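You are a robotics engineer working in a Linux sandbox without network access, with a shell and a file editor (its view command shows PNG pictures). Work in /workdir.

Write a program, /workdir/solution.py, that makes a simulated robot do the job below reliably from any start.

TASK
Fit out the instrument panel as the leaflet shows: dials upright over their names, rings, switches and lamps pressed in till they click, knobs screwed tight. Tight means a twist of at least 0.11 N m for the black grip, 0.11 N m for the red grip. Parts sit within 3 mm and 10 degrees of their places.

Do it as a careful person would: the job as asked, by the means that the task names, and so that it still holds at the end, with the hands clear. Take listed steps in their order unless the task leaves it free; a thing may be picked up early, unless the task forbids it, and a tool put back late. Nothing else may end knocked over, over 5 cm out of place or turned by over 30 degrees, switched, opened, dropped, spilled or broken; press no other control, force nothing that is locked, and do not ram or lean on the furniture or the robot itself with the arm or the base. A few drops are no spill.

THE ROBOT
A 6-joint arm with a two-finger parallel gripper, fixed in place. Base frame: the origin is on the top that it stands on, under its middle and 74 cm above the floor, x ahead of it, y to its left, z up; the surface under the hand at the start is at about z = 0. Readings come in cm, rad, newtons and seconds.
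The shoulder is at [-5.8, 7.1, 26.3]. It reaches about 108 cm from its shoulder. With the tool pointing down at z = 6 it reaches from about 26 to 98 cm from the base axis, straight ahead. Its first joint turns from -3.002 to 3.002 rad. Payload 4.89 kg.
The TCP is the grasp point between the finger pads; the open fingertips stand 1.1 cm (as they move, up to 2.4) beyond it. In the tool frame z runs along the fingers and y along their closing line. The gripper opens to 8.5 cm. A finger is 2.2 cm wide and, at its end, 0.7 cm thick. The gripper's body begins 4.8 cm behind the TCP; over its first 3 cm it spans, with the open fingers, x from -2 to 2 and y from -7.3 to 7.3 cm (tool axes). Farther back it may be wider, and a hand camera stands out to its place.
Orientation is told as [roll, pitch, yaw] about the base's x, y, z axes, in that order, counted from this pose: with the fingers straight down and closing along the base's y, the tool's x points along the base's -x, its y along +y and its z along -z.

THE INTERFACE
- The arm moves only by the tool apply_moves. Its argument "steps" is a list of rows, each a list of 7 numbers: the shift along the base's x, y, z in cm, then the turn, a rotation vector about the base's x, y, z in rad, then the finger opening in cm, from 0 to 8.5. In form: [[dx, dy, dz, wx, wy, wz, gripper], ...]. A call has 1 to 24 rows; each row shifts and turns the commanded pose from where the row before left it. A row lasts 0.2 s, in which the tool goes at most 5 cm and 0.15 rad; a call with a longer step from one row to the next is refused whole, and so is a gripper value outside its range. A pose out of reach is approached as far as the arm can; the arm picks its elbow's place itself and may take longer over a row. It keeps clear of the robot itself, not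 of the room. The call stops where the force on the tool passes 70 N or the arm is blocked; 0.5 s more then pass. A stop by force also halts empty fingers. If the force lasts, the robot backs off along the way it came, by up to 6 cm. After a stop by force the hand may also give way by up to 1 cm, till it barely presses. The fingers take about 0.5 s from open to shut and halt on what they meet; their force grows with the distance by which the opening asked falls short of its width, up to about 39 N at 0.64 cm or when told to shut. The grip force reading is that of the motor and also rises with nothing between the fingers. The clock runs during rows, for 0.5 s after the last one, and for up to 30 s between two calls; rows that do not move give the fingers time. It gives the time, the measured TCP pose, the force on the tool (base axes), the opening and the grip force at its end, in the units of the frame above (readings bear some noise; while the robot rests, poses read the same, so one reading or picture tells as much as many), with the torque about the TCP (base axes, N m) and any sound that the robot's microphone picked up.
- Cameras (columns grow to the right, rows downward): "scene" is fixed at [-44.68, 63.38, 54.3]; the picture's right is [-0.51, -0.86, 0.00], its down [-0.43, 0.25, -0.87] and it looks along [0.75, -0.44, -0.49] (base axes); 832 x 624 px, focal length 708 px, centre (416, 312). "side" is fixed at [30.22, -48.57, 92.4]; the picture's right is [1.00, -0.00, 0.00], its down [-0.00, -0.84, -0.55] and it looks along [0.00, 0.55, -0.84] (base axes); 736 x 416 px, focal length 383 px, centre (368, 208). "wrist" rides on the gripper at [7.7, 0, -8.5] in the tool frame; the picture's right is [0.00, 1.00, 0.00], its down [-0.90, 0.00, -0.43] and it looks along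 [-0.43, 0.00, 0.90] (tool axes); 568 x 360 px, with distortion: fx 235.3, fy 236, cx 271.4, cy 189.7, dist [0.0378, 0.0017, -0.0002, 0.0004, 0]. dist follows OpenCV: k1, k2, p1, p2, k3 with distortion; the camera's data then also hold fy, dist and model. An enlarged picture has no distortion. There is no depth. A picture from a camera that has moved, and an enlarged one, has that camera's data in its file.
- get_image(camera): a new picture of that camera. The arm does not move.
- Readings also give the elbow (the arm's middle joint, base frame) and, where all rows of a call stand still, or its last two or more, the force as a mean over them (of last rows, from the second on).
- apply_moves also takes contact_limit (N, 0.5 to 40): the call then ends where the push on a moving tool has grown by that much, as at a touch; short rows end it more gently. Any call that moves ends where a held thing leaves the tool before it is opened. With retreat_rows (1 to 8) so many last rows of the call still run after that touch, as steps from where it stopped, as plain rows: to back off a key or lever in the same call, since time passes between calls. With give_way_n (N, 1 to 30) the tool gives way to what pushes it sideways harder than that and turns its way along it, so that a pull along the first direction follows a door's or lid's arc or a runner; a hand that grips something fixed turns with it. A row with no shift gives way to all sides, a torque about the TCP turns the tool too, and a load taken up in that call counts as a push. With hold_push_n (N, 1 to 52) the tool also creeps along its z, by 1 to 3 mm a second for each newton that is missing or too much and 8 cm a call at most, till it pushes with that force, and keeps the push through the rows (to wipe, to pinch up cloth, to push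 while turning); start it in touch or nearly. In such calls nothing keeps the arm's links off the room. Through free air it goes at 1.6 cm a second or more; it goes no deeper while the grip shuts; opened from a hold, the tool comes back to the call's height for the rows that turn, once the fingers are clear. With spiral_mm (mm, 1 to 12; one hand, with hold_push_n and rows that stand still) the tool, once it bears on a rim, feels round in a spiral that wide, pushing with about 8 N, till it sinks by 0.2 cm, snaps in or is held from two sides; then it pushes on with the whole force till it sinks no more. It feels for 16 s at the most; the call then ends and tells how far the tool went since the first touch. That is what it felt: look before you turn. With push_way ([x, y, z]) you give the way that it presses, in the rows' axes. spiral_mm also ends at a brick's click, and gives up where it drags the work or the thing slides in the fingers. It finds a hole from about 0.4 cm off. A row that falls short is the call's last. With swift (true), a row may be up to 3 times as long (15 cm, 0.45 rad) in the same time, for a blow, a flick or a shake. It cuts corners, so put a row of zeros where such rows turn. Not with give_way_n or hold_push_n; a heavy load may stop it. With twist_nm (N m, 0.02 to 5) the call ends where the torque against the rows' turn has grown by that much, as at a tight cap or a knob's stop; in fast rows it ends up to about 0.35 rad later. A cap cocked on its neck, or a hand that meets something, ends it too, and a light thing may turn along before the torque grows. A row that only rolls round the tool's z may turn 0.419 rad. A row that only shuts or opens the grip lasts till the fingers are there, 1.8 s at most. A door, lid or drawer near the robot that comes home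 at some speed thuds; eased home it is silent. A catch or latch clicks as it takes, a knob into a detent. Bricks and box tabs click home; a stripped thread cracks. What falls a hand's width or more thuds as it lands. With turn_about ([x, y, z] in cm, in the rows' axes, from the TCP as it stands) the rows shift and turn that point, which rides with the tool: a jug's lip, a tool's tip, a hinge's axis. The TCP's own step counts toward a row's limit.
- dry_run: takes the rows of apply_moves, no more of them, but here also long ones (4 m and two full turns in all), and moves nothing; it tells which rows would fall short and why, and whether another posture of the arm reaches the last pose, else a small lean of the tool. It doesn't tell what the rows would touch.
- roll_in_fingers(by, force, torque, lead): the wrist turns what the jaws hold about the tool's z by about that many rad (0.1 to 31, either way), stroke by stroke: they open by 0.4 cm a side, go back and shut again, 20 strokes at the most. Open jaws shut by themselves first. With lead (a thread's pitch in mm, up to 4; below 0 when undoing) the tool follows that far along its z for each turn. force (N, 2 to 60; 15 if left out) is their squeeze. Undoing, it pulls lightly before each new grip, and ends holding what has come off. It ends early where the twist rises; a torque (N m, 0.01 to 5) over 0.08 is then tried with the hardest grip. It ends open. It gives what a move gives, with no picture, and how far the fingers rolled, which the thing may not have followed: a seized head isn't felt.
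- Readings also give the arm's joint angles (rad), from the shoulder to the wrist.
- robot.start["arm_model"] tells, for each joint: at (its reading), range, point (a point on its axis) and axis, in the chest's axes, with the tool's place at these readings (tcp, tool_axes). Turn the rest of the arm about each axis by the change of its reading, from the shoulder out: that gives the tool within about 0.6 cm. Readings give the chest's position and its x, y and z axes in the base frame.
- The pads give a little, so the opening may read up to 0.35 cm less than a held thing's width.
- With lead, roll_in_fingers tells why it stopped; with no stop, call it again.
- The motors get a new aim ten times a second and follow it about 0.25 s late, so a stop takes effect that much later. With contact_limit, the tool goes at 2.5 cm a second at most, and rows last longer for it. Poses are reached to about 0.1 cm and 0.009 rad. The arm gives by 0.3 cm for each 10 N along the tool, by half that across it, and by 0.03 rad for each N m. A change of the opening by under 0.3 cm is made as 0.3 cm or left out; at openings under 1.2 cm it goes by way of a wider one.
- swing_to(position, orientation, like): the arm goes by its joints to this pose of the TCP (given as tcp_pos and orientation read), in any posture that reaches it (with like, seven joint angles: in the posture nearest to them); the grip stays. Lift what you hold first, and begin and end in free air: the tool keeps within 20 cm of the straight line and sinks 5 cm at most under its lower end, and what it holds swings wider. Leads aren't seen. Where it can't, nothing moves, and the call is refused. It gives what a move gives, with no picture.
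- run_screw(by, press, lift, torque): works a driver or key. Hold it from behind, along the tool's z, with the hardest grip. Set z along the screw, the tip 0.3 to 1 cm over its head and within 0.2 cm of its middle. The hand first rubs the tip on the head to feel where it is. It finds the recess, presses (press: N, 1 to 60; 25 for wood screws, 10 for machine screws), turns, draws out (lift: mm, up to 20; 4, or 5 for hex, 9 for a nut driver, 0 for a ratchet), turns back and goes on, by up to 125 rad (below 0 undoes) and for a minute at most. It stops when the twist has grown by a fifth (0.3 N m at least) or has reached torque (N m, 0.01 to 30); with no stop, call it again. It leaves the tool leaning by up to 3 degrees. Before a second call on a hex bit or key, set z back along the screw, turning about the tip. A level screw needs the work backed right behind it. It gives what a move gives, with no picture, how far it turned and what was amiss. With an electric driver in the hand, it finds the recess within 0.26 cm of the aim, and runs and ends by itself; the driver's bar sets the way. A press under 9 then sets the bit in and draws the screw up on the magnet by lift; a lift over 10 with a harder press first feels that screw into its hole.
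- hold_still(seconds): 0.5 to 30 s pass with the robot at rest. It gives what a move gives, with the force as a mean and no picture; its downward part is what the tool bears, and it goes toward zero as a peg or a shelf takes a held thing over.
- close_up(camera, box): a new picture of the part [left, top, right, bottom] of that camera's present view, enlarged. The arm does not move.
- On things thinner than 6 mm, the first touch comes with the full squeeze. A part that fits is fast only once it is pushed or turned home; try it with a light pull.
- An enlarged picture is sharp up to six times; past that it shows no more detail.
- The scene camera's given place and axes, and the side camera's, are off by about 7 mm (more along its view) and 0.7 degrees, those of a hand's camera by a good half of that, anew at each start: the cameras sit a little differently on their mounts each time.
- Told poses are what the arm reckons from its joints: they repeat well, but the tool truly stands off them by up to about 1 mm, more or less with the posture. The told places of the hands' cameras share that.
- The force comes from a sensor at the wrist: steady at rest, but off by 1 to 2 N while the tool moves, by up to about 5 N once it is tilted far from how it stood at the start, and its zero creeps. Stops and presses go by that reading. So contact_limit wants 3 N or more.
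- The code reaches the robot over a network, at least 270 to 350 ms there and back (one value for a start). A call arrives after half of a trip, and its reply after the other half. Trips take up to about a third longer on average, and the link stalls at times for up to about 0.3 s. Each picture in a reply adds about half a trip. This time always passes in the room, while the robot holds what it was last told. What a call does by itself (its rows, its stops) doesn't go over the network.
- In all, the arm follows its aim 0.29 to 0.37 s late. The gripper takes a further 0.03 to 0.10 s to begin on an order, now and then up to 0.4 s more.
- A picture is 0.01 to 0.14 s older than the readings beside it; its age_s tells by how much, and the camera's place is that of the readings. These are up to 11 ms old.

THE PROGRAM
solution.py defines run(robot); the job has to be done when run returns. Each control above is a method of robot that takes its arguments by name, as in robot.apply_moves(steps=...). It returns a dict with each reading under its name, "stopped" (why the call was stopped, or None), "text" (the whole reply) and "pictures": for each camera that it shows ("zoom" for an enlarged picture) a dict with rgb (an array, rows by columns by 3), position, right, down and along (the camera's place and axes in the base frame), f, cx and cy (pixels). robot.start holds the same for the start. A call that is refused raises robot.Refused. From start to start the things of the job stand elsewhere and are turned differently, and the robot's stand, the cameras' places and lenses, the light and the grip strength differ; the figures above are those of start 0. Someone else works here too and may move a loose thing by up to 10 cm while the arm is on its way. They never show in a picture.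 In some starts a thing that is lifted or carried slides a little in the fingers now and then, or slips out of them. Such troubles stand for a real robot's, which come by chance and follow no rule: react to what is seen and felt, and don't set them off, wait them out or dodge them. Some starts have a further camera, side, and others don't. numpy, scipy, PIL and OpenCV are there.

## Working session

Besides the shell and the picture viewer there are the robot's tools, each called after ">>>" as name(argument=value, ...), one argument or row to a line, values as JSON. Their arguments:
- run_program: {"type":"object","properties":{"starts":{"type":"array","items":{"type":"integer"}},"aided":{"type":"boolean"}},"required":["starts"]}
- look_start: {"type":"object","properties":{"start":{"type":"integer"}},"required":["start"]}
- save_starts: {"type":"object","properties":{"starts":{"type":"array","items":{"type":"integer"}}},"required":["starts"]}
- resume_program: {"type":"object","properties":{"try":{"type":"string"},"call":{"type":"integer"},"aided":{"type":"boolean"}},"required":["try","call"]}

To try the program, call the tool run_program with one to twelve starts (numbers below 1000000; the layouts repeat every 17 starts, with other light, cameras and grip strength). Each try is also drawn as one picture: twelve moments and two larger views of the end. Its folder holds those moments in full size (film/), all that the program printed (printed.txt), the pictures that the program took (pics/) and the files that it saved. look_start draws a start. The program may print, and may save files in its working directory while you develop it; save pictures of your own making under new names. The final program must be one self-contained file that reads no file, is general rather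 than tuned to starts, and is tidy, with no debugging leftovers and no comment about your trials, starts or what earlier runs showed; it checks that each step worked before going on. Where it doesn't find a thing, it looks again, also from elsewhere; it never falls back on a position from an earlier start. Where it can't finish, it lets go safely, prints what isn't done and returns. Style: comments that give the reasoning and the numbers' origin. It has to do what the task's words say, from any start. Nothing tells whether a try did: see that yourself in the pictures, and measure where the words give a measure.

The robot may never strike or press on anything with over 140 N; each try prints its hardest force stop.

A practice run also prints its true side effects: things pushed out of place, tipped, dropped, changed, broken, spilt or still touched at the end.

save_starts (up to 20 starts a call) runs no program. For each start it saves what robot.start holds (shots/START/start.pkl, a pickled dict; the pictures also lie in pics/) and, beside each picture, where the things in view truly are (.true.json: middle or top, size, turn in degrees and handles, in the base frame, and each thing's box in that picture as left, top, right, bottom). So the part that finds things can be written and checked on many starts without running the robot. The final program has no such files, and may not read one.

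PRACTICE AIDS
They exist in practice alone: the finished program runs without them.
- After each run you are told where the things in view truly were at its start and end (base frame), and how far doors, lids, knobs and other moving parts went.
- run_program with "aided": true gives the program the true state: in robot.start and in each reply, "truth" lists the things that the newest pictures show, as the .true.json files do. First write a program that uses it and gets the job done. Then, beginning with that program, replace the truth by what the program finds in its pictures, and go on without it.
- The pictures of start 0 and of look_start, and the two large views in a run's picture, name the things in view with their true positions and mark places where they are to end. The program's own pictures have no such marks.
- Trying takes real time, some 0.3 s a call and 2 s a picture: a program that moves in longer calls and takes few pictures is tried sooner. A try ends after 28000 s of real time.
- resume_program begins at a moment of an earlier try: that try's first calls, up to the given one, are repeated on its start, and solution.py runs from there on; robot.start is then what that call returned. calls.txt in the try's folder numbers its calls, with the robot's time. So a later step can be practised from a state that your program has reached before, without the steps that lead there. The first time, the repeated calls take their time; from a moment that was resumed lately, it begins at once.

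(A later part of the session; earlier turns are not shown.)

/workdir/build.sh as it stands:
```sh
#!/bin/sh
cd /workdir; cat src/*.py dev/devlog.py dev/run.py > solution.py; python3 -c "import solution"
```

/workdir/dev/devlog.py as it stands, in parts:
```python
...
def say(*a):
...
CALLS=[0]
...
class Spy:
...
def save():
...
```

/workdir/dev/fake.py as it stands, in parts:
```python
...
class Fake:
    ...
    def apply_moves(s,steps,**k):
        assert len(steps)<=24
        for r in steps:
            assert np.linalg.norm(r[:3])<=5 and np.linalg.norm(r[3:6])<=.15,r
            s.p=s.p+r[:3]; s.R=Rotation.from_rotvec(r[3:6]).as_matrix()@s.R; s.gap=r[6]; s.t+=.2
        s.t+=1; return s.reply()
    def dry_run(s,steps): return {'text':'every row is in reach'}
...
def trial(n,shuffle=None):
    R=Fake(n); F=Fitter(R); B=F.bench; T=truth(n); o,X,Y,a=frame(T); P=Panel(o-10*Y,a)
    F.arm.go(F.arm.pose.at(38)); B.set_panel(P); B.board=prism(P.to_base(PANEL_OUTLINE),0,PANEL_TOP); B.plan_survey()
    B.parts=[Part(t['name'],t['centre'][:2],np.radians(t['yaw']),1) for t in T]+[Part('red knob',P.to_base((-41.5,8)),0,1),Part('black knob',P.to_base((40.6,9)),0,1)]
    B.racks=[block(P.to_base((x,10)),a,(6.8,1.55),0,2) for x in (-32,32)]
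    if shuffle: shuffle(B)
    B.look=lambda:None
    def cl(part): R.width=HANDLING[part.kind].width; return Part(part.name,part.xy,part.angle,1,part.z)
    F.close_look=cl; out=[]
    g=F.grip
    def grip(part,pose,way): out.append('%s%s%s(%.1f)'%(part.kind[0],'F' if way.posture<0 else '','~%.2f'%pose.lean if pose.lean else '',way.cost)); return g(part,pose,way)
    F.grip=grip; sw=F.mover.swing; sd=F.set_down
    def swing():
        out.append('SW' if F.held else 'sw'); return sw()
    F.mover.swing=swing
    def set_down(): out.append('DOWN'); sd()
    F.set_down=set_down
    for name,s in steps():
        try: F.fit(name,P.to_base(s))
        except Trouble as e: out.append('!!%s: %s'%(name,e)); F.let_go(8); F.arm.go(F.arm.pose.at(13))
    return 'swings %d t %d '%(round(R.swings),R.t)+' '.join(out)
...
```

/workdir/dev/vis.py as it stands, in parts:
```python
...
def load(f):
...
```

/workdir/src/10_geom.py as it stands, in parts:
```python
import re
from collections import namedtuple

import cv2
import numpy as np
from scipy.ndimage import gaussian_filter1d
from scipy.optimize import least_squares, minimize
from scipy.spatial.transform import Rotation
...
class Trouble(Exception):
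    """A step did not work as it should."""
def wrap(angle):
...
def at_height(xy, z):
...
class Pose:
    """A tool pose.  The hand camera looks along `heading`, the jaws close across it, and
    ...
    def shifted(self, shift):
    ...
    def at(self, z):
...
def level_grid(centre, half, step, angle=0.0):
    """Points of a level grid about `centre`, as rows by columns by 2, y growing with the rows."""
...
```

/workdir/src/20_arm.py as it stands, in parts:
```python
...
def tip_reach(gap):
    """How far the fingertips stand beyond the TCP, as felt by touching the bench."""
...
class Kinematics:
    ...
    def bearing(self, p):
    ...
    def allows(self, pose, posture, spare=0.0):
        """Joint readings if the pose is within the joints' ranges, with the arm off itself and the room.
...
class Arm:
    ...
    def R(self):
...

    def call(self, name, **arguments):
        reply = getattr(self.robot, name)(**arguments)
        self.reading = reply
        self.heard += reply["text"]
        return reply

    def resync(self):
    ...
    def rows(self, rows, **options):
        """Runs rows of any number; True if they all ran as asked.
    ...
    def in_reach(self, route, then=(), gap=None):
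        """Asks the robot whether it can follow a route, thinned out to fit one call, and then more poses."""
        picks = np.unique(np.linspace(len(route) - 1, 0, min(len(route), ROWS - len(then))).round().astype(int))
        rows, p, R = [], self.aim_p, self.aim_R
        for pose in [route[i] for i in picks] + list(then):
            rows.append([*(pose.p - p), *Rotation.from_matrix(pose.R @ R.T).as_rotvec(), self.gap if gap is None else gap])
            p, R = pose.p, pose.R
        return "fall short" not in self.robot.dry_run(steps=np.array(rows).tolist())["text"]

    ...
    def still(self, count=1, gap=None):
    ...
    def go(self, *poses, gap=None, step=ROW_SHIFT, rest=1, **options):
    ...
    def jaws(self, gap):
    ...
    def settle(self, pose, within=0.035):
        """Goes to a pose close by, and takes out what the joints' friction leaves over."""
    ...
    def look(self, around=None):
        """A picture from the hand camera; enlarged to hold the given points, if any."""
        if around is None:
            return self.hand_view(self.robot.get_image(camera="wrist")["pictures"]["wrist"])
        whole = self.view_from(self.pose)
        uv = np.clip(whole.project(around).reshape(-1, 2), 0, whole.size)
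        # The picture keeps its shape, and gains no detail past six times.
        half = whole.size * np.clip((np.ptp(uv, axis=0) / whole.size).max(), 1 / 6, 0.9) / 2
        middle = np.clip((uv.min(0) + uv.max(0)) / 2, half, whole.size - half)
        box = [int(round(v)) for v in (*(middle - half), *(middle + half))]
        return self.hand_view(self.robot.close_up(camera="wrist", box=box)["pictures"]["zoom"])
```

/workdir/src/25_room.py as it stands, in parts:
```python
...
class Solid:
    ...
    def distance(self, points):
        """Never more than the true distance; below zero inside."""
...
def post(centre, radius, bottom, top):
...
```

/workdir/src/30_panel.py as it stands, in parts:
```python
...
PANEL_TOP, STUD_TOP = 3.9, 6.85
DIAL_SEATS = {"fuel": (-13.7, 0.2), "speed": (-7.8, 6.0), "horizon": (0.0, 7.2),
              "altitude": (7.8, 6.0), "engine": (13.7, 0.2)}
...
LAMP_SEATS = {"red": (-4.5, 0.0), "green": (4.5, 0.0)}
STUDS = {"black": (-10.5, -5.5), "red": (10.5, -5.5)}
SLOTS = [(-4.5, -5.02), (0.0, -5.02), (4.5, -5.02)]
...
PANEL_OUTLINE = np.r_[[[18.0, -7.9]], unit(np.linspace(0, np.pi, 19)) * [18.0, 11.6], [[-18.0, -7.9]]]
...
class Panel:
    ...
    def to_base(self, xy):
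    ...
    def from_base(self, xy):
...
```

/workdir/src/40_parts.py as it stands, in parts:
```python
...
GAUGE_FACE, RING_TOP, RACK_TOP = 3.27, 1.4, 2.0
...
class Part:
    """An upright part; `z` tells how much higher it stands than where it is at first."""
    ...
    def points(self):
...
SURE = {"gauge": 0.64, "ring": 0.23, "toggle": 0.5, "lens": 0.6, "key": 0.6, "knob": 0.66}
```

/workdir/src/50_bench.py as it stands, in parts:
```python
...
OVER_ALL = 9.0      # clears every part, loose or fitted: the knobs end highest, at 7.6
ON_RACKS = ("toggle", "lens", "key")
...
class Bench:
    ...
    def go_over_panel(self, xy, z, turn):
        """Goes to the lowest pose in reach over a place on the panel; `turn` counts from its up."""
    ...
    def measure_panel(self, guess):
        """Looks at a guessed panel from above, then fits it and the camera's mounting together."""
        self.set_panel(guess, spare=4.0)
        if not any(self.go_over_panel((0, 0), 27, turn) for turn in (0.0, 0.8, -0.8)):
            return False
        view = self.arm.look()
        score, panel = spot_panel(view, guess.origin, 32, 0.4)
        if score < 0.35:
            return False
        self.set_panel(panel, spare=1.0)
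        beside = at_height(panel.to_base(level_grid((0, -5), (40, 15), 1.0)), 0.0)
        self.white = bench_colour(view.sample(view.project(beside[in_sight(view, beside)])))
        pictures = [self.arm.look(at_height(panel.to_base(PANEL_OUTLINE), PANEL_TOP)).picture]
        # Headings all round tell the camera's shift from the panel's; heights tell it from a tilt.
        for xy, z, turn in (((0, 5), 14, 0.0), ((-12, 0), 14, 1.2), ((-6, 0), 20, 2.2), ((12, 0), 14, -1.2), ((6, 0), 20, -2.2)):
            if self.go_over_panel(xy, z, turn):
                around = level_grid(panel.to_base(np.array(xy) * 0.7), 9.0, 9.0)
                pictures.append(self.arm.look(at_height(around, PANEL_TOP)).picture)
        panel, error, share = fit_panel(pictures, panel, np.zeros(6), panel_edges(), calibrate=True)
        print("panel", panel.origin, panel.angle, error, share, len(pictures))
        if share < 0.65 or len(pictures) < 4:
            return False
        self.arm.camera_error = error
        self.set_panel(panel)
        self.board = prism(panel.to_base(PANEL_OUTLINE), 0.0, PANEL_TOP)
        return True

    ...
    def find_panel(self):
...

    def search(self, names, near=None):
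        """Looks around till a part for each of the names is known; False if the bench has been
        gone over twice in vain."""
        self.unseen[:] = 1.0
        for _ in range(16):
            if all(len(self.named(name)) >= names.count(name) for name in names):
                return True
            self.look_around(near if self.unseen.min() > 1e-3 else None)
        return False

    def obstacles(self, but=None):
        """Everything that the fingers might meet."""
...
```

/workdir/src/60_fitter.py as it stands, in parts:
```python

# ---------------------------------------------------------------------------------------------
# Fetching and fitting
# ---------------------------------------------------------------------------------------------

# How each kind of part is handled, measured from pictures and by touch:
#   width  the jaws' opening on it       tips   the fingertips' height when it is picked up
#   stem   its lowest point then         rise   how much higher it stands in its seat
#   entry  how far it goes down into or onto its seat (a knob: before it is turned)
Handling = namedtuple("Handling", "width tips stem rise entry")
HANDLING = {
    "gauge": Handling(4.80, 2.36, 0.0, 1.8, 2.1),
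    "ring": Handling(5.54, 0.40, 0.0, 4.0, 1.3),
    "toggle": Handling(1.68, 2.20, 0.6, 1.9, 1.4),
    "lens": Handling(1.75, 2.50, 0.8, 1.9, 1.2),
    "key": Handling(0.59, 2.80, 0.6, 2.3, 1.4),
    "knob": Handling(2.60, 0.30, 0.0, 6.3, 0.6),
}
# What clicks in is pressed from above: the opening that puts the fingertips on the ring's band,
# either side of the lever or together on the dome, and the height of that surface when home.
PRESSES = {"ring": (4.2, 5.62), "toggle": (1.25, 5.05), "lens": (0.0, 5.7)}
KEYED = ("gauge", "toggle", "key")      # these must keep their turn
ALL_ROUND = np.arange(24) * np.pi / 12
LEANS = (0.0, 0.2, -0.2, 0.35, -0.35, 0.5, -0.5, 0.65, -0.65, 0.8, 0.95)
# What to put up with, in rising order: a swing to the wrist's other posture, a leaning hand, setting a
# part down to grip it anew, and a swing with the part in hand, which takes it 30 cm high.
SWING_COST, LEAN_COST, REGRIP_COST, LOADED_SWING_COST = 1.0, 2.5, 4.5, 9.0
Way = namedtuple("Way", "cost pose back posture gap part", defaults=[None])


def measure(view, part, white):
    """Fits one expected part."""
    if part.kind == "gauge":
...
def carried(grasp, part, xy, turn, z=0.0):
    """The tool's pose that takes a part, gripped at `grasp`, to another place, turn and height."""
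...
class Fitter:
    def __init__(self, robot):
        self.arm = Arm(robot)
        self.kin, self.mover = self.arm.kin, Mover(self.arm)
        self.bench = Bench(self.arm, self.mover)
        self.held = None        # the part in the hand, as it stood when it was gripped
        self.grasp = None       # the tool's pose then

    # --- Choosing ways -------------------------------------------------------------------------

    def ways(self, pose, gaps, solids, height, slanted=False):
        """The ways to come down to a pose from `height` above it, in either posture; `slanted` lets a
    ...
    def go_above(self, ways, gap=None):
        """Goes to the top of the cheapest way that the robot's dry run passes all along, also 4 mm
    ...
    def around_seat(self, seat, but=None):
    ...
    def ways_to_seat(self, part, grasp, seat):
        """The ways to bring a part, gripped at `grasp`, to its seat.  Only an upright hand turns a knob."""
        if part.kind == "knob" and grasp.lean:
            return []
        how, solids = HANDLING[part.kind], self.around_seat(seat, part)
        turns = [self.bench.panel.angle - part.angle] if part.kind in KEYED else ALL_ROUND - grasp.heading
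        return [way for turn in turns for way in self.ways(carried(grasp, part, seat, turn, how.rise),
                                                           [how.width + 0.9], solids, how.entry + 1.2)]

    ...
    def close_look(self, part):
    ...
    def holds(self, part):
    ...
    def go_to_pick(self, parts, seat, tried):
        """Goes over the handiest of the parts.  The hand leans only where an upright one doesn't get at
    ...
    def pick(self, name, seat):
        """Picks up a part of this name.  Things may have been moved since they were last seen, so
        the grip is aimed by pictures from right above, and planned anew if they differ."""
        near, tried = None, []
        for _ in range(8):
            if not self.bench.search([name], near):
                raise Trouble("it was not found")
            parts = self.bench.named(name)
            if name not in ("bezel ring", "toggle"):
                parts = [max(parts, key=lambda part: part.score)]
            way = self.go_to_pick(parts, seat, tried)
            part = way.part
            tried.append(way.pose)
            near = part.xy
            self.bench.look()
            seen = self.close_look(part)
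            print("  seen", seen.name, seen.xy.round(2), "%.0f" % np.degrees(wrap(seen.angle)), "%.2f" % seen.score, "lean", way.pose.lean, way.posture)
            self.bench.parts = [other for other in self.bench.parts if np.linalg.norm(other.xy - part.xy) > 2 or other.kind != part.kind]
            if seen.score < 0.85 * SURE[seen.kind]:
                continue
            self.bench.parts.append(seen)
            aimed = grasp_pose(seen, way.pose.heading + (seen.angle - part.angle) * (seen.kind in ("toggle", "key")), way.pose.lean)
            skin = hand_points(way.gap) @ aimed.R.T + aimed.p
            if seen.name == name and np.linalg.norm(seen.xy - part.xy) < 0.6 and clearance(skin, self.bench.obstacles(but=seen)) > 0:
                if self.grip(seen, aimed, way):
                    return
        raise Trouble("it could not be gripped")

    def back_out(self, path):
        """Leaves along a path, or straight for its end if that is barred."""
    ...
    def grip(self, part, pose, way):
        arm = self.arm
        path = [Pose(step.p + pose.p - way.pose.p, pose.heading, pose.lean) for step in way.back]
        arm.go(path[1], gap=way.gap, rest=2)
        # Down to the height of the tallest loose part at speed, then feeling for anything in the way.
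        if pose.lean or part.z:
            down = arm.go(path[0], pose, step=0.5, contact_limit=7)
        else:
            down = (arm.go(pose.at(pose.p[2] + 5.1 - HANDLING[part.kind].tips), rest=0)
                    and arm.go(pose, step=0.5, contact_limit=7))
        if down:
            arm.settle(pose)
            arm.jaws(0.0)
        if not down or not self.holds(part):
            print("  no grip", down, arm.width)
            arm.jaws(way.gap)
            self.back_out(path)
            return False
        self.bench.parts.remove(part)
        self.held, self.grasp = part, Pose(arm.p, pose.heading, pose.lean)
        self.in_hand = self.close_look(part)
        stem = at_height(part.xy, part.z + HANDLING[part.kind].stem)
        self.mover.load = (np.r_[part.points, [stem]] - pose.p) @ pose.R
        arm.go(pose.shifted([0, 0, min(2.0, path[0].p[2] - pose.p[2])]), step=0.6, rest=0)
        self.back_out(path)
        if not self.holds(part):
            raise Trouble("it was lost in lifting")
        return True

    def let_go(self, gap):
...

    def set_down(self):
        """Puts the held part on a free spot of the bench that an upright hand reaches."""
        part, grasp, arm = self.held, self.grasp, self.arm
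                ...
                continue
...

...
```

```bash
cd /workdir && rm -rf bak/src_016 && cp -r src bak/src_016 && python3 - <<'EOF'
import re
p='src/60_fitter.py'; s=open(p).read()

# --- constants
s=s.replace('''KEYED = ("gauge", "toggle", "key")      # these must keep their turn
''','''KEYED = ("gauge", "toggle", "key")      # these must keep their turn
HOVER = 1.6         # the last stop over a seat: room for a part that has slid down in the fingers
HOME = 0.4          # a part that stands no higher than this is in its seat; on a rim it stands 0.6 to 2.2 high
FEEL, CREEP = 0.25, 0.13    # cm a row where a touch is possible, and where it is sure: the impact grows with the speed
''')
s=s.replace('''        self.grasp = None       # the tool's pose then
''','''        self.grasp = None       # the tool's pose then
        self.astray = None      # a part that was let go in its seat, till it has passed its check
''')
s=s.replace("[how.width + 0.9], solids, how.entry + 1.2)]","[how.width + 0.9], solids, how.entry + HOVER)]")
s=s.replace('''            print("  seen", seen.name, seen.xy.round(2), "%.0f" % np.degrees(wrap(seen.angle)), "%.2f" % seen.score, "lean", way.pose.lean, way.posture)
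''','')
s=s.replace("down = arm.go(path[0], pose, step=0.5, contact_limit=7)","down = arm.go(path[0], pose, step=FEEL, contact_limit=7)")
s=s.replace("and arm.go(pose, step=0.5, contact_limit=7))","and arm.go(pose, step=FEEL, contact_limit=7))")
s=s.replace('''            print("  no grip", down, arm.width)
''','')
s=s.replace('''        self.bench.parts.remove(part)
        self.held, self.grasp = part, Pose(arm.p, pose.heading, pose.lean)
        self.in_hand = self.close_look(part)
''','''        self.bench.forget(part)
        self.held, self.grasp, self.astray = part, Pose(arm.p, pose.heading, pose.lean), None
''')
s=s.replace('''            self.bench.parts = [other for other in self.bench.parts if np.linalg.norm(other.xy - part.xy) > 2 or other.kind != part.kind]
''','''            self.bench.forget(part)
''')
head=s[:s.index("    def set_down(self):")]
tail='''    # --- Putting down --------------------------------------------------------------------------

    def rise(self, z):
        """Straight up.  Fingers that pressed on something may be told that they have lost it."""
        for _ in range(3):
            if self.arm.go(self.arm.pose.at(z)):
                return
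        raise Trouble("the hand cannot rise")

    def touch_down(self, z):
        """Creeps straight down to a height at most; True if something was met."""
        return not self.arm.go(self.arm.pose.at(z), step=CREEP, contact_limit=5, rest=0)

    def ease(self):
        """Takes a push off the tool, down to about 3 N, so that nothing jumps when the jaws open."""
        if self.arm.force[2] > 4:
            self.arm.go(self.arm.pose.shifted([0, 0, 0.03 * (self.arm.force[2] - 3)]))

    def caught(self):
        """Whether the held part is held from both sides.  A move of 3 mm to either side meets with
        over 9 N in all in a seat, and with 4 N of friction at most on a rim."""
        arm = self.arm
        pose, pushes = arm.pose, []
        for side in (1, -1):
            arm.go(pose.shifted(0.3 * side * pose.R[:, 1]), step=CREEP, rest=2)
            pushes.append(-side * arm.force @ pose.R[:, 1])
        arm.go(pose)
        return sum(pushes) > 7

    def insert(self, way):
        """Lowers the held part from the top of a way into a seat.  If it stops high it is either on the
        rim, where a spiral finds the hole, or it has slid down in the fingers and is in all the same."""
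        arm, home = self.arm, way.pose.p[2]
        arm.settle(way.back[-1])
        inside = self.touch_down(home - 0.6)
        if inside and arm.p[2] > home + HOME and self.holds(self.held):
            arm.rows(arm.still(3), hold_push_n=10, spiral_mm=5, push_way=[0, 0, -1])
            self.ease()
            inside = arm.p[2] < home + HOME or self.caught()
        if not inside or not self.holds(self.held):
            self.rise(way.back[-1].p[2])
            raise Trouble("it did not go into its seat")

    def put_in_rack(self):
        """Puts the held part back where it was taken from."""
        part = self.held
        how = HANDLING[part.kind]
        way = self.go_above(self.ways(self.grasp, [how.width + 0.7], self.bench.obstacles(), RACK_TOP - how.stem + HOVER))
        if way is None:
            raise Trouble("there is no way back to its rack")
        self.insert(way)
        self.let_go(way.gap)
        self.bench.parts.append(part)
        self.rise(way.back[-1].p[2] + 1.0)

    def put_on_bench(self):
        """Puts the held part on a free spot that an upright hand comes down to in either posture."""
        part, grasp, arm = self.held, self.grasp, self.arm
        solids = self.bench.obstacles()
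        spots = self.bench.panel.to_base(level_grid((0, -8), (46, 14), 2.0).reshape(-1, 2))
        room = np.min([solid.distance(at_height(spots, 1.0)) for solid in solids], axis=0) - part.radius
        costs = np.linalg.norm(spots - arm.p[:2], axis=1) + 10 * np.maximum(5 - room, 0)
        gap = HANDLING[part.kind].width + 1.0
        handy = (spot for spot in spots[np.argsort(costs)]
                 if all(self.kin.allows(Pose(at_height(spot, z), self.kin.bearing(spot) + 1.2), posture, 0.1) is not None
                        for posture in (USUAL, FLIPPED) for z in (2.0, 15.0)))
        for _, spot in zip(range(12), handy):
            way = self.go_above(way for turn in ALL_ROUND[::2]
                                for way in self.ways(carried(grasp, part, spot, turn), [gap], solids, OVER_ALL + 0.3))
            if way is None:
                continue
            arm.go(way.back[0], way.pose.shifted([0, 0, 5.6]), rest=0)
            if arm.go(way.pose.shifted([0, 0, HOVER]), step=FEEL, contact_limit=5, rest=0):
                self.touch_down(way.pose.p[2] - 0.6)
                self.let_go(gap)
                self.bench.parts.append(Part(part.name, spot, part.angle + way.pose.heading - grasp.heading, part.score))
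            self.back_out(way.back)
            if self.held is None:
                return
        raise Trouble("there is no place to set it down")

    def put_away(self):
        """Frees the hand.  A part with a stem stands only in its rack."""
        if not self.holds(self.held):
            self.let_go(self.arm.width)
        elif self.held.kind not in ON_RACKS:
            self.put_on_bench()
        else:
            self.put_in_rack()

    # --- Fitting -------------------------------------------------------------------------------

    def clicked(self):
        return re.search(r"heard:.*(snap|click)", self.arm.heard) is not None

    def press(self, part):
        """Presses a seated part from above, harder and harder, till it clicks."""
        arm = self.arm
        gap, top = PRESSES[part.kind]
        # A toggle's head leaves room beside its lever only along its long side.
        headings = part.angle + np.array([0, np.pi]) if part.kind == "toggle" else arm.pose.heading + ALL_ROUND
        way = self.go_above((way for heading in headings for way in self.ways(
            Pose(at_height(part.xy, top + tip_reach(gap)), heading), [gap], self.around_seat(part.xy), 3.5)), gap)
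        if way is None:
            raise Trouble("there is no way to press it")
        if abs(arm.width - gap) > 0.3:
            arm.jaws(gap)
        arm.settle(way.pose.shifted([0, 0, 1.2]))
        if self.touch_down(way.pose.p[2] - 0.4):
            for force in (24, 37, 50):      # push fits take 45 N at the most
                if not self.clicked():
                    arm.rows(arm.still(6), hold_push_n=force)
        self.rise(way.back[-1].p[2])
        if not self.clicked():
            raise Trouble("it did not click")

    def roll(self, by, torque):
        """Turns a knob along its thread (M6, pitch 1 mm).  Returns how far, and why it stopped."""
        reply = self.arm.call("roll_in_fingers", by=by, force=15, torque=torque, lead=np.sign(by))
        self.arm.resync()
        self.arm.gap = self.arm.width
        rolled = re.search(r"fingers rolled: ([-\\d.]+)", reply["text"])
        return abs(float(rolled.group(1))) if rolled else 0.0, "".join(re.findall(r"stopped:.*", reply["text"]))

    def screw(self, way):
        """Turns a knob down its stud to twice the twist asked for.  The stud has six turns of thread;
        a knob that is tight before four is cross-threaded."""
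        arm, rolled, why = self.arm, 0.0, ""
        slid = arm.p[2] - way.pose.p[2]
        while not why and rolled < 60:
            more, why = self.roll(24, 0.22)
            rolled += max(more, 1.0)
            self.held, self.mover.load = None, np.zeros((0, 3))
            if slid > HOME:     # the jaws are open now, and can take the knob at its full depth
                self.touch_down(arm.p[2] - slid + 0.1)
                slid = 0.0
        self.rise(way.back[-1].p[2] + 1.0)
        if "rose to the torque" not in why or rolled < 25:
            raise Trouble("it did not get tight")

    def inspect(self, part):
        """Looks at a part in its seat, if need be from other sides; it must be within half the turn allowed."""
        for turn in (None, 0.0, 1.6, -1.6):
            if turn is None or self.bench.go_over_panel(self.bench.panel.from_base(part.xy), 13, turn):
                seen = self.close_look(part)
                if seen.score > SURE[part.kind]:
                    self.astray = seen
                    if seen.name != part.name or abs(wrap(seen.angle - part.angle)) > np.radians(5) or np.linalg.norm(seen.xy - part.xy) > 0.3:
                        raise Trouble("it sits askew")
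                    return
        self.astray = None
        raise Trouble("it is not to be seen in its seat")

    def bring(self, name, seat):
        """Gets a part of this name over its seat, and returns the way down."""
        for _ in range(4):
            if self.held is None and self.astray is not None:
                way = self.go_to_pick([self.astray], seat, [])
                if not self.grip(self.astray, way.pose, way):
                    self.astray = None
            if self.held is None:
                self.pick(name, seat)
            if self.held.name == name:
                way = self.go_above(way for way in self.ways_to_seat(self.held, self.grasp, seat)
                                    if way.posture == self.arm.posture or self.held.kind in ON_RACKS)
                if way is not None and self.holds(self.held):
                    return way
            self.put_away()
        raise Trouble("its seat is out of reach")

    def fit_once(self, name, seat):
        way = self.bring(name, seat)
        part = Part(name, seat, self.bench.panel.angle, self.held.score, HANDLING[self.held.kind].rise)
        self.arm.heard = ""
        self.insert(way)
        self.astray = part
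        if part.kind == "knob":
            self.screw(way)
        else:
            self.ease()
            self.let_go(way.gap)
            self.rise(OVER_ALL + 1.5)
            if part.kind not in PRESSES:
                self.inspect(part)
            elif not self.clicked():
                self.press(part)
        self.astray = None
        self.bench.fitted.append(post(seat, part.radius, 0.0, part.points[:, 2].max()))

    def fit(self, name, seat):
        """Does one step.  After a trouble the part is gripped anew, which also mends a grip gone askew."""
        for tries_left in range(3, -1, -1):
            try:
                return self.fit_once(name, seat)
            except Trouble:
                if not tries_left:
                    raise
            if self.held is not None and self.held.z == 0:
                with suppress(Trouble):
                    self.put_away()

    def withdraw(self):
        """Ends with an empty hand, well over the panel."""
        with suppress(Trouble):
            if self.held is not None:
                self.put_away()
        with suppress(Trouble):
            if self.held is not None:
                height = self.arm.p[2]
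                self.arm.go(self.arm.pose.at(0.0), step=FEEL, contact_limit=5)
                self.let_go(self.arm.width + 1.0)
                self.rise(height)
            if self.bench.panel is not None:
                self.bench.go_over_panel((0, 0), 20, 0.0)
'''
open(p,'w').write(head+tail)

open('src/70_job.py','w').write('''

# ---------------------------------------------------------------------------------------------
# The job
# ---------------------------------------------------------------------------------------------

def steps():
    """The leaflet's steps in their order: which part goes where on the panel."""
    return ([(name + " gauge", seat) for name, seat in DIAL_SEATS.items()]
            + [("bezel ring", seat) for seat in DIAL_SEATS.values()]
            + [("toggle", seat) for seat in SLOTS]
            + [(name + " lens", seat) for name, seat in LAMP_SEATS.items()]
            + [(name + " knob", seat) for name, seat in STUDS.items()]
            + [("starter key", (0.0, 0.0))])


def run(robot):
    fitter, left = Fitter(robot), steps()
    try:
        fitter.bench.find_panel()
        fitter.bench.search([name for name, _ in left])
        while left:
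            name, seat = left[0]
            fitter.fit(name, fitter.bench.panel.to_base(seat))
            left.pop(0)
    except Trouble as trouble:
        print(f"Stopped at the {left[0][0]}: {trouble}.")
    finally:
        fitter.withdraw()
        print("Not fitted: " + ", ".join(name for name, _ in left) + "." if left else "The panel is fitted out.")
''')

p='src/10_geom.py'; s=open(p).read()
s=s.replace("from collections import namedtuple\n","from collections import namedtuple\nfrom contextlib import suppress\n").replace("import least_squares, minimize","import least_squares")
open(p,'w').write(s)

p='src/20_arm.py'; s=open(p).read()
s=s.replace('''    def call(self, name, **arguments):
        reply = getattr(self.robot, name)(**arguments)
''','''    def ask(self, name, **arguments):
        try:
            return getattr(self.robot, name)(**arguments)
        except self.robot.Refused as refusal:
            raise Trouble(f"{name} was refused ({refusal})") from None

    def call(self, name, **arguments):
        reply = self.ask(name, **arguments)
''')
s=s.replace('self.robot.dry_run(steps=np.array(rows).tolist())','self.ask("dry_run", steps=np.array(rows).tolist())')
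s=s.replace('self.robot.get_image(camera="wrist")','self.ask("get_image", camera="wrist")').replace('self.robot.close_up(camera="wrist", box=box)','self.ask("close_up", camera="wrist", box=box)')
open(p,'w').write(s)

p='src/50_bench.py'; s=open(p).read()
s=s.replace('''        print("panel", panel.origin, panel.angle, error, share, len(pictures))
''','')
s=s.replace('''    def search(self, names, near=None):''','''    def forget(self, part):
        self.parts = [other for other in self.parts if other.kind != part.kind or np.linalg.norm(other.xy - part.xy) > 2]

    def search(self, names, near=None):''')
open(p,'w').write(s)
EOF
grep -n "minimize" src/*.py; grep -n "print" src/*.py
cat > dev/run.py <<'EOF'


import builtins
SHORT=[]
def print(*a): say('==',*a); SHORT.append(' '.join(str(x) for x in a)); builtins.print(*a)
def note(*a): say('==',*a); SHORT.append(' '.join(str(x) for x in a))
def spy(cls,name,before=None,after=None):
    f=getattr(cls,name)
    def g(self,*a,**k):
        if before: before(self,*a,**k)
        try: r=f(self,*a,**k)
        except Trouble as e:
            note('  !!',name,e); raise
        if after: after(self,r,*a,**k)
        return r
    setattr(cls,name,g)
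def _panel(s,r):
    EXTRA['panel']=(s.panel.origin,s.panel.angle); EXTRA['white']=s.white; note('panel',s.panel.origin.round(2),'%.2f'%np.degrees(s.panel.angle),s.arm.camera_error.round(3))
spy(Bench,'find_panel',after=_panel)
spy(Bench,'search',after=lambda s,r,n,near=None: (len(n)>1 or not r) and note('  search',len(n),r,len(s.parts)))
spy(Fitter,'fit',before=lambda s,n,seat: note(n,s.arm.reading['time_s'],s.arm.posture,'#%d'%CALLS[0]))
spy(Fitter,'fit_once')
spy(Fitter,'close_look',after=lambda s,r,p: note('  seen' if not p.z else '  check',r.name,(r.xy-p.xy).round(2),'%.1f'%np.degrees(wrap(r.angle-p.angle)),'%.2f'%r.score))
spy(Fitter,'grip',after=lambda s,r,part,pose,way: (not r or pose.lean or way.posture<0) and note('  grip',r,'lean',pose.lean,'posture',way.posture,'gap',s.arm.width))
spy(Fitter,'insert',after=lambda s,r,way: note('  in %.2f'%(s.arm.p[2]-way.pose.p[2]),(s.arm.p-way.pose.p)[:2].round(2),'spiral'*('in row 3' in s.arm.heard and 'two sides' in s.arm.heard),'click'*s.clicked()))
spy(Fitter,'caught',after=lambda s,r: note('  caught',r))
spy(Fitter,'put_away',before=lambda s: note('  put away',s.arm.width))
spy(Fitter,'press',after=lambda s,r,p: note('  pressed',PUSH[0]))
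spy(Fitter,'roll',after=lambda s,r,by,t: note('  rolled',r,'%.2f'%s.arm.p[2]))
spy(Mover,'swing',after=lambda s,r: note('  swing',r,'loaded'*len(s.load[:1])))
PUSH=[0]
def _rows(s,rows,**k):
    if 'hold_push_n' in k: PUSH[0]=k['hold_push_n']
    if 'spiral_mm' in k: note('  spiral from z %.2f'%s.p[2])
spy(Arm,'rows',before=_rows)
def _end(s,r): s.arm.look(at_height(s.bench.panel.to_base(PANEL_OUTLINE),PANEL_TOP))
spy(Fitter,'withdraw',after=_end)
_run=run
def run(robot):
    try: _run(Spy(robot))
    finally:
        save(); open('short.txt','w').write('\n'.join(SHORT)+'\n')
EOF
python3 - <<'EOF'
p='/workdir/dev/fake.py'; s=open(p).read()
s=s.replace("sd=F.set_down","sd=F.put_away").replace("F.set_down=set_down","F.put_away=set_down")
s=s.replace("        for r in steps:\n","        if k.get('contact_limit')==5 and abs(steps[-1][2])<.14 and len(steps)<24:\n            s.p=s.p+np.array(steps)[:,:3].sum(0)+[0,0,.6]; s.t+=1+.2*len(steps); return s.reply()|{'stopped':'touch'}\n        for r in steps:\n")
s=s.replace("    F.close_look=cl;","    F.close_look=cl; lg=F.let_go\n    def let_go(g): R.width=0; lg(g)\n    F.let_go=let_go; F.touch_down=lambda z: F.arm.go(F.arm.pose.at(z+.55)) or True; F.inspect=lambda p:None;")
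open(p,'w').write(s)
EOF
./build.sh && time (for g in 0,1,2 3,4,5 6,7,8 9,10,11 12,13,14 15,16; do python3 dev/fake.py $g & done; wait) 2>&1 | cut -c1-330
```

```text
src/70_job.py:27:        print(f"Stopped at the {left[0][0]}: {trouble}.")
src/70_job.py:30:        print("Not fitted: " + ", ".join(name for name, _ in left) + "." if left else "The panel is fitted out.")
15 33s swings 3 t 564 g(0.2) sw gF(0.5) gF(0.1) gF(0.1) gF(0.2) rF(0.1) rF(0.1) rF(0.2) rF(0.1) rF(0.1) sw t~0.20(4.1) t~0.20(3.8) t~0.20(3.0) l(0.1) l(0.1) k(4.6) DOWN sw kF(0.5) kF(0.1) kF(0.3)
16 35s swings 3 t 558 g(0.2) g~-0.50(4.1) g(0.1) g(0.1) g(0.2) r(0.1) r(0.1) r(0.1) r(0.1) sw rF(0.5) sw t~0.20(4.1) t~0.20(3.8) t~0.20(3.0) l(0.1) l(0.1) k(4.6) DOWN sw kF(0.5) kF(0.1) kF(0.3)
6 25s swings 3 t 525 g(0.2) sw gF(0.5) gF(0.1) gF(0.1) gF(0.1) rF(0.1) rF(0.1) rF(0.2) sw r(0.6) r~0.65(5.4) t~0.20(3.9) t~0.35(4.5) t~0.35(3.6) sw lF(0.5) lF(0.1) kF(0.1) kF(0.1) kF(0.2)
7 33s swings 3 t 547 g(0.2) g(0.1) g(0.1) g(0.1) g(0.1) r(0.1) r(0.1) r(0.1) r(0.1) sw rF(0.5) sw t~0.20(4.1) t~0.20(3.8) t~0.20(3.0) l(0.1) l(0.1) k(4.6) DOWN sw kF(0.5) kF(0.1) kF(0.3)
8 32s swings 3 t 557 g(0.2) g~-0.50(4.2) sw gF(0.6) gF(0.1) gF(0.2) rF(0.1) rF(0.1) rF(0.2) rF(0.1) rF(0.1) sw t~0.20(4.1) t~0.20(3.8) t~0.20(3.0) l(0.1) l(0.1) k(4.6) DOWN sw kF(0.5) kF(0.1) kF(0.3)
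0 33s swings 5 t 582 g(0.2) sw gF(0.5) sw g(0.6) g(0.1) g(0.1) r(0.1) r(0.1) r(0.1) r(0.1) sw rF(0.5) sw t~0.20(4.1) t~0.20(3.8) t~0.20(3.0) l(0.1) l(0.1) k(4.6) DOWN sw kF(0.5) kF(0.1) kF(0.3)
1 30s swings 5 t 579 g(0.2) sw gF(0.5) gF(0.1) gF(0.1) gF(0.2) rF(0.1) rF(0.1) rF(0.2) rF(0.2) rF~-0.35(3.5) tF~0.20(3.9) sw t~0.20(4.4) t~0.20(3.0) l(0.1) sw lF(0.5) kF(0.1) sw k(4.8) DOWN sw kF(0.5) kF(0.1)
2 28s swings 3 t 553 g(0.2) g(0.2) sw gF(0.5) gF(0.1) gF(0.2) rF(0.1) rF(0.1) rF(0.1) rF(0.1) rF(0.1) sw t~0.20(4.1) t~0.20(3.8) t~0.20(3.0) l(0.1) l(0.1) k(4.6) DOWN sw kF(0.5) kF(0.1) kF(0.3)
3 35s swings 2 t 528 g(0.2) g(0.1) g(0.1) g~-0.20(2.9) g(0.1) r(0.1) r(0.1) r(0.1) r~0.20(2.8) sw rF(0.5) sw t(1.6) t(1.4) t~-0.35(3.6) l(0.1) l(0.1) k(0.1) k~0.35(7.8) DOWN k(0.1) k(0.1)
4 32s swings 5 t 597 g(0.2) g(0.1) g(0.1) g(0.1) sw gF(0.5) rF(0.1) rF(0.1) rF(0.1) rF(0.1) rF~0.35(3.3) tF~0.20(4.1) sw t~0.20(4.4) t~0.20(3.0) l(0.1) sw lF(0.5) kF(0.1) sw k(4.8) DOWN sw kF(0.5) kF(0.1)
5 25s swings 5 t 593 g(0.2) g(0.2) g(0.1) g(0.1) sw gF(0.5) rF(0.1) rF(0.1) rF(0.2) rF(0.1) rF~0.20(2.8) tF~0.20(4.1) sw t~0.20(4.4) t~0.20(3.0) l(0.1) sw lF(0.5) kF(0.1) sw k(4.8) DOWN sw kF(0.5) kF(0.1)
12 35s swings 1 t 527 g(0.2) g~0.50(4.1) g(0.1) g(0.1) g(0.1) r(0.1) r(0.1) r(0.1) r(0.1) r(0.1) t~0.20(3.7) t~0.20(3.8) t~0.20(3.0) l(0.1) l(0.1) k(4.6) DOWN sw kF(0.5) kF(0.1) kF(0.3)
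13 31s swings 5 t 594 g(0.2) g(0.1) g(0.1) g(0.1) sw gF(0.5) rF(0.1) rF(0.2) rF(0.2) rF(0.1) rF~-0.50(4.2) tF~0.20(4.0) sw t~0.20(4.4) t~0.20(3.0) l(0.1) sw lF(0.5) kF(0.1) sw k(4.8) DOWN sw kF(0.5) kF(0.1)
14 28s swings 2 t 504 g(0.1) g(0.1) g(0.1) g(0.1) g(0.1) r(0.1) r(0.2) r~0.35(3.3) r~0.50(4.1) sw rF~-0.50(4.6) sw t(1.6) t(1.3) t(0.3) l(0.1) l(0.1) k(0.1) k(0.1) k(0.2)
9 35s swings 3 t 568 g(0.2) g~0.50(4.1) sw gF(0.6) gF(0.1) gF(0.2) rF(0.1) rF(0.1) rF(0.1) rF(0.1) rF(0.1) sw t~0.20(4.1) t~0.20(3.8) t~0.20(3.0) l(0.1) l(0.1) k(4.6) DOWN sw kF(0.5) kF(0.1) kF(0.3)
10 46s swings 2 t 538 g(0.1) g(0.0) g(0.1) g~-0.20(2.9) g(0.1) r(0.1) r(0.1) r~0.20(2.8) r~0.20(2.8) sw rF(0.5) sw t(1.6) t(1.4) t~-0.35(3.6) l(0.1) l(0.1) k(0.1) k~-0.35(7.9) DOWN k(0.1) k(0.2)
11 14s swings 2 t 535 g(0.2) g(0.1) g(0.1) g~-0.20(2.9) g(0.1) r(0.1) r(0.1) r(0.1) r(0.1) sw rF(0.5) sw t(1.6) t(1.4) t~-0.35(3.6) l(0.1) l(0.1) k(0.1) k~-0.35(7.9) DOWN k(0.1) k(0.2)
real	1m36.130s
user	3m8.098s
sys	0m0.547s
```

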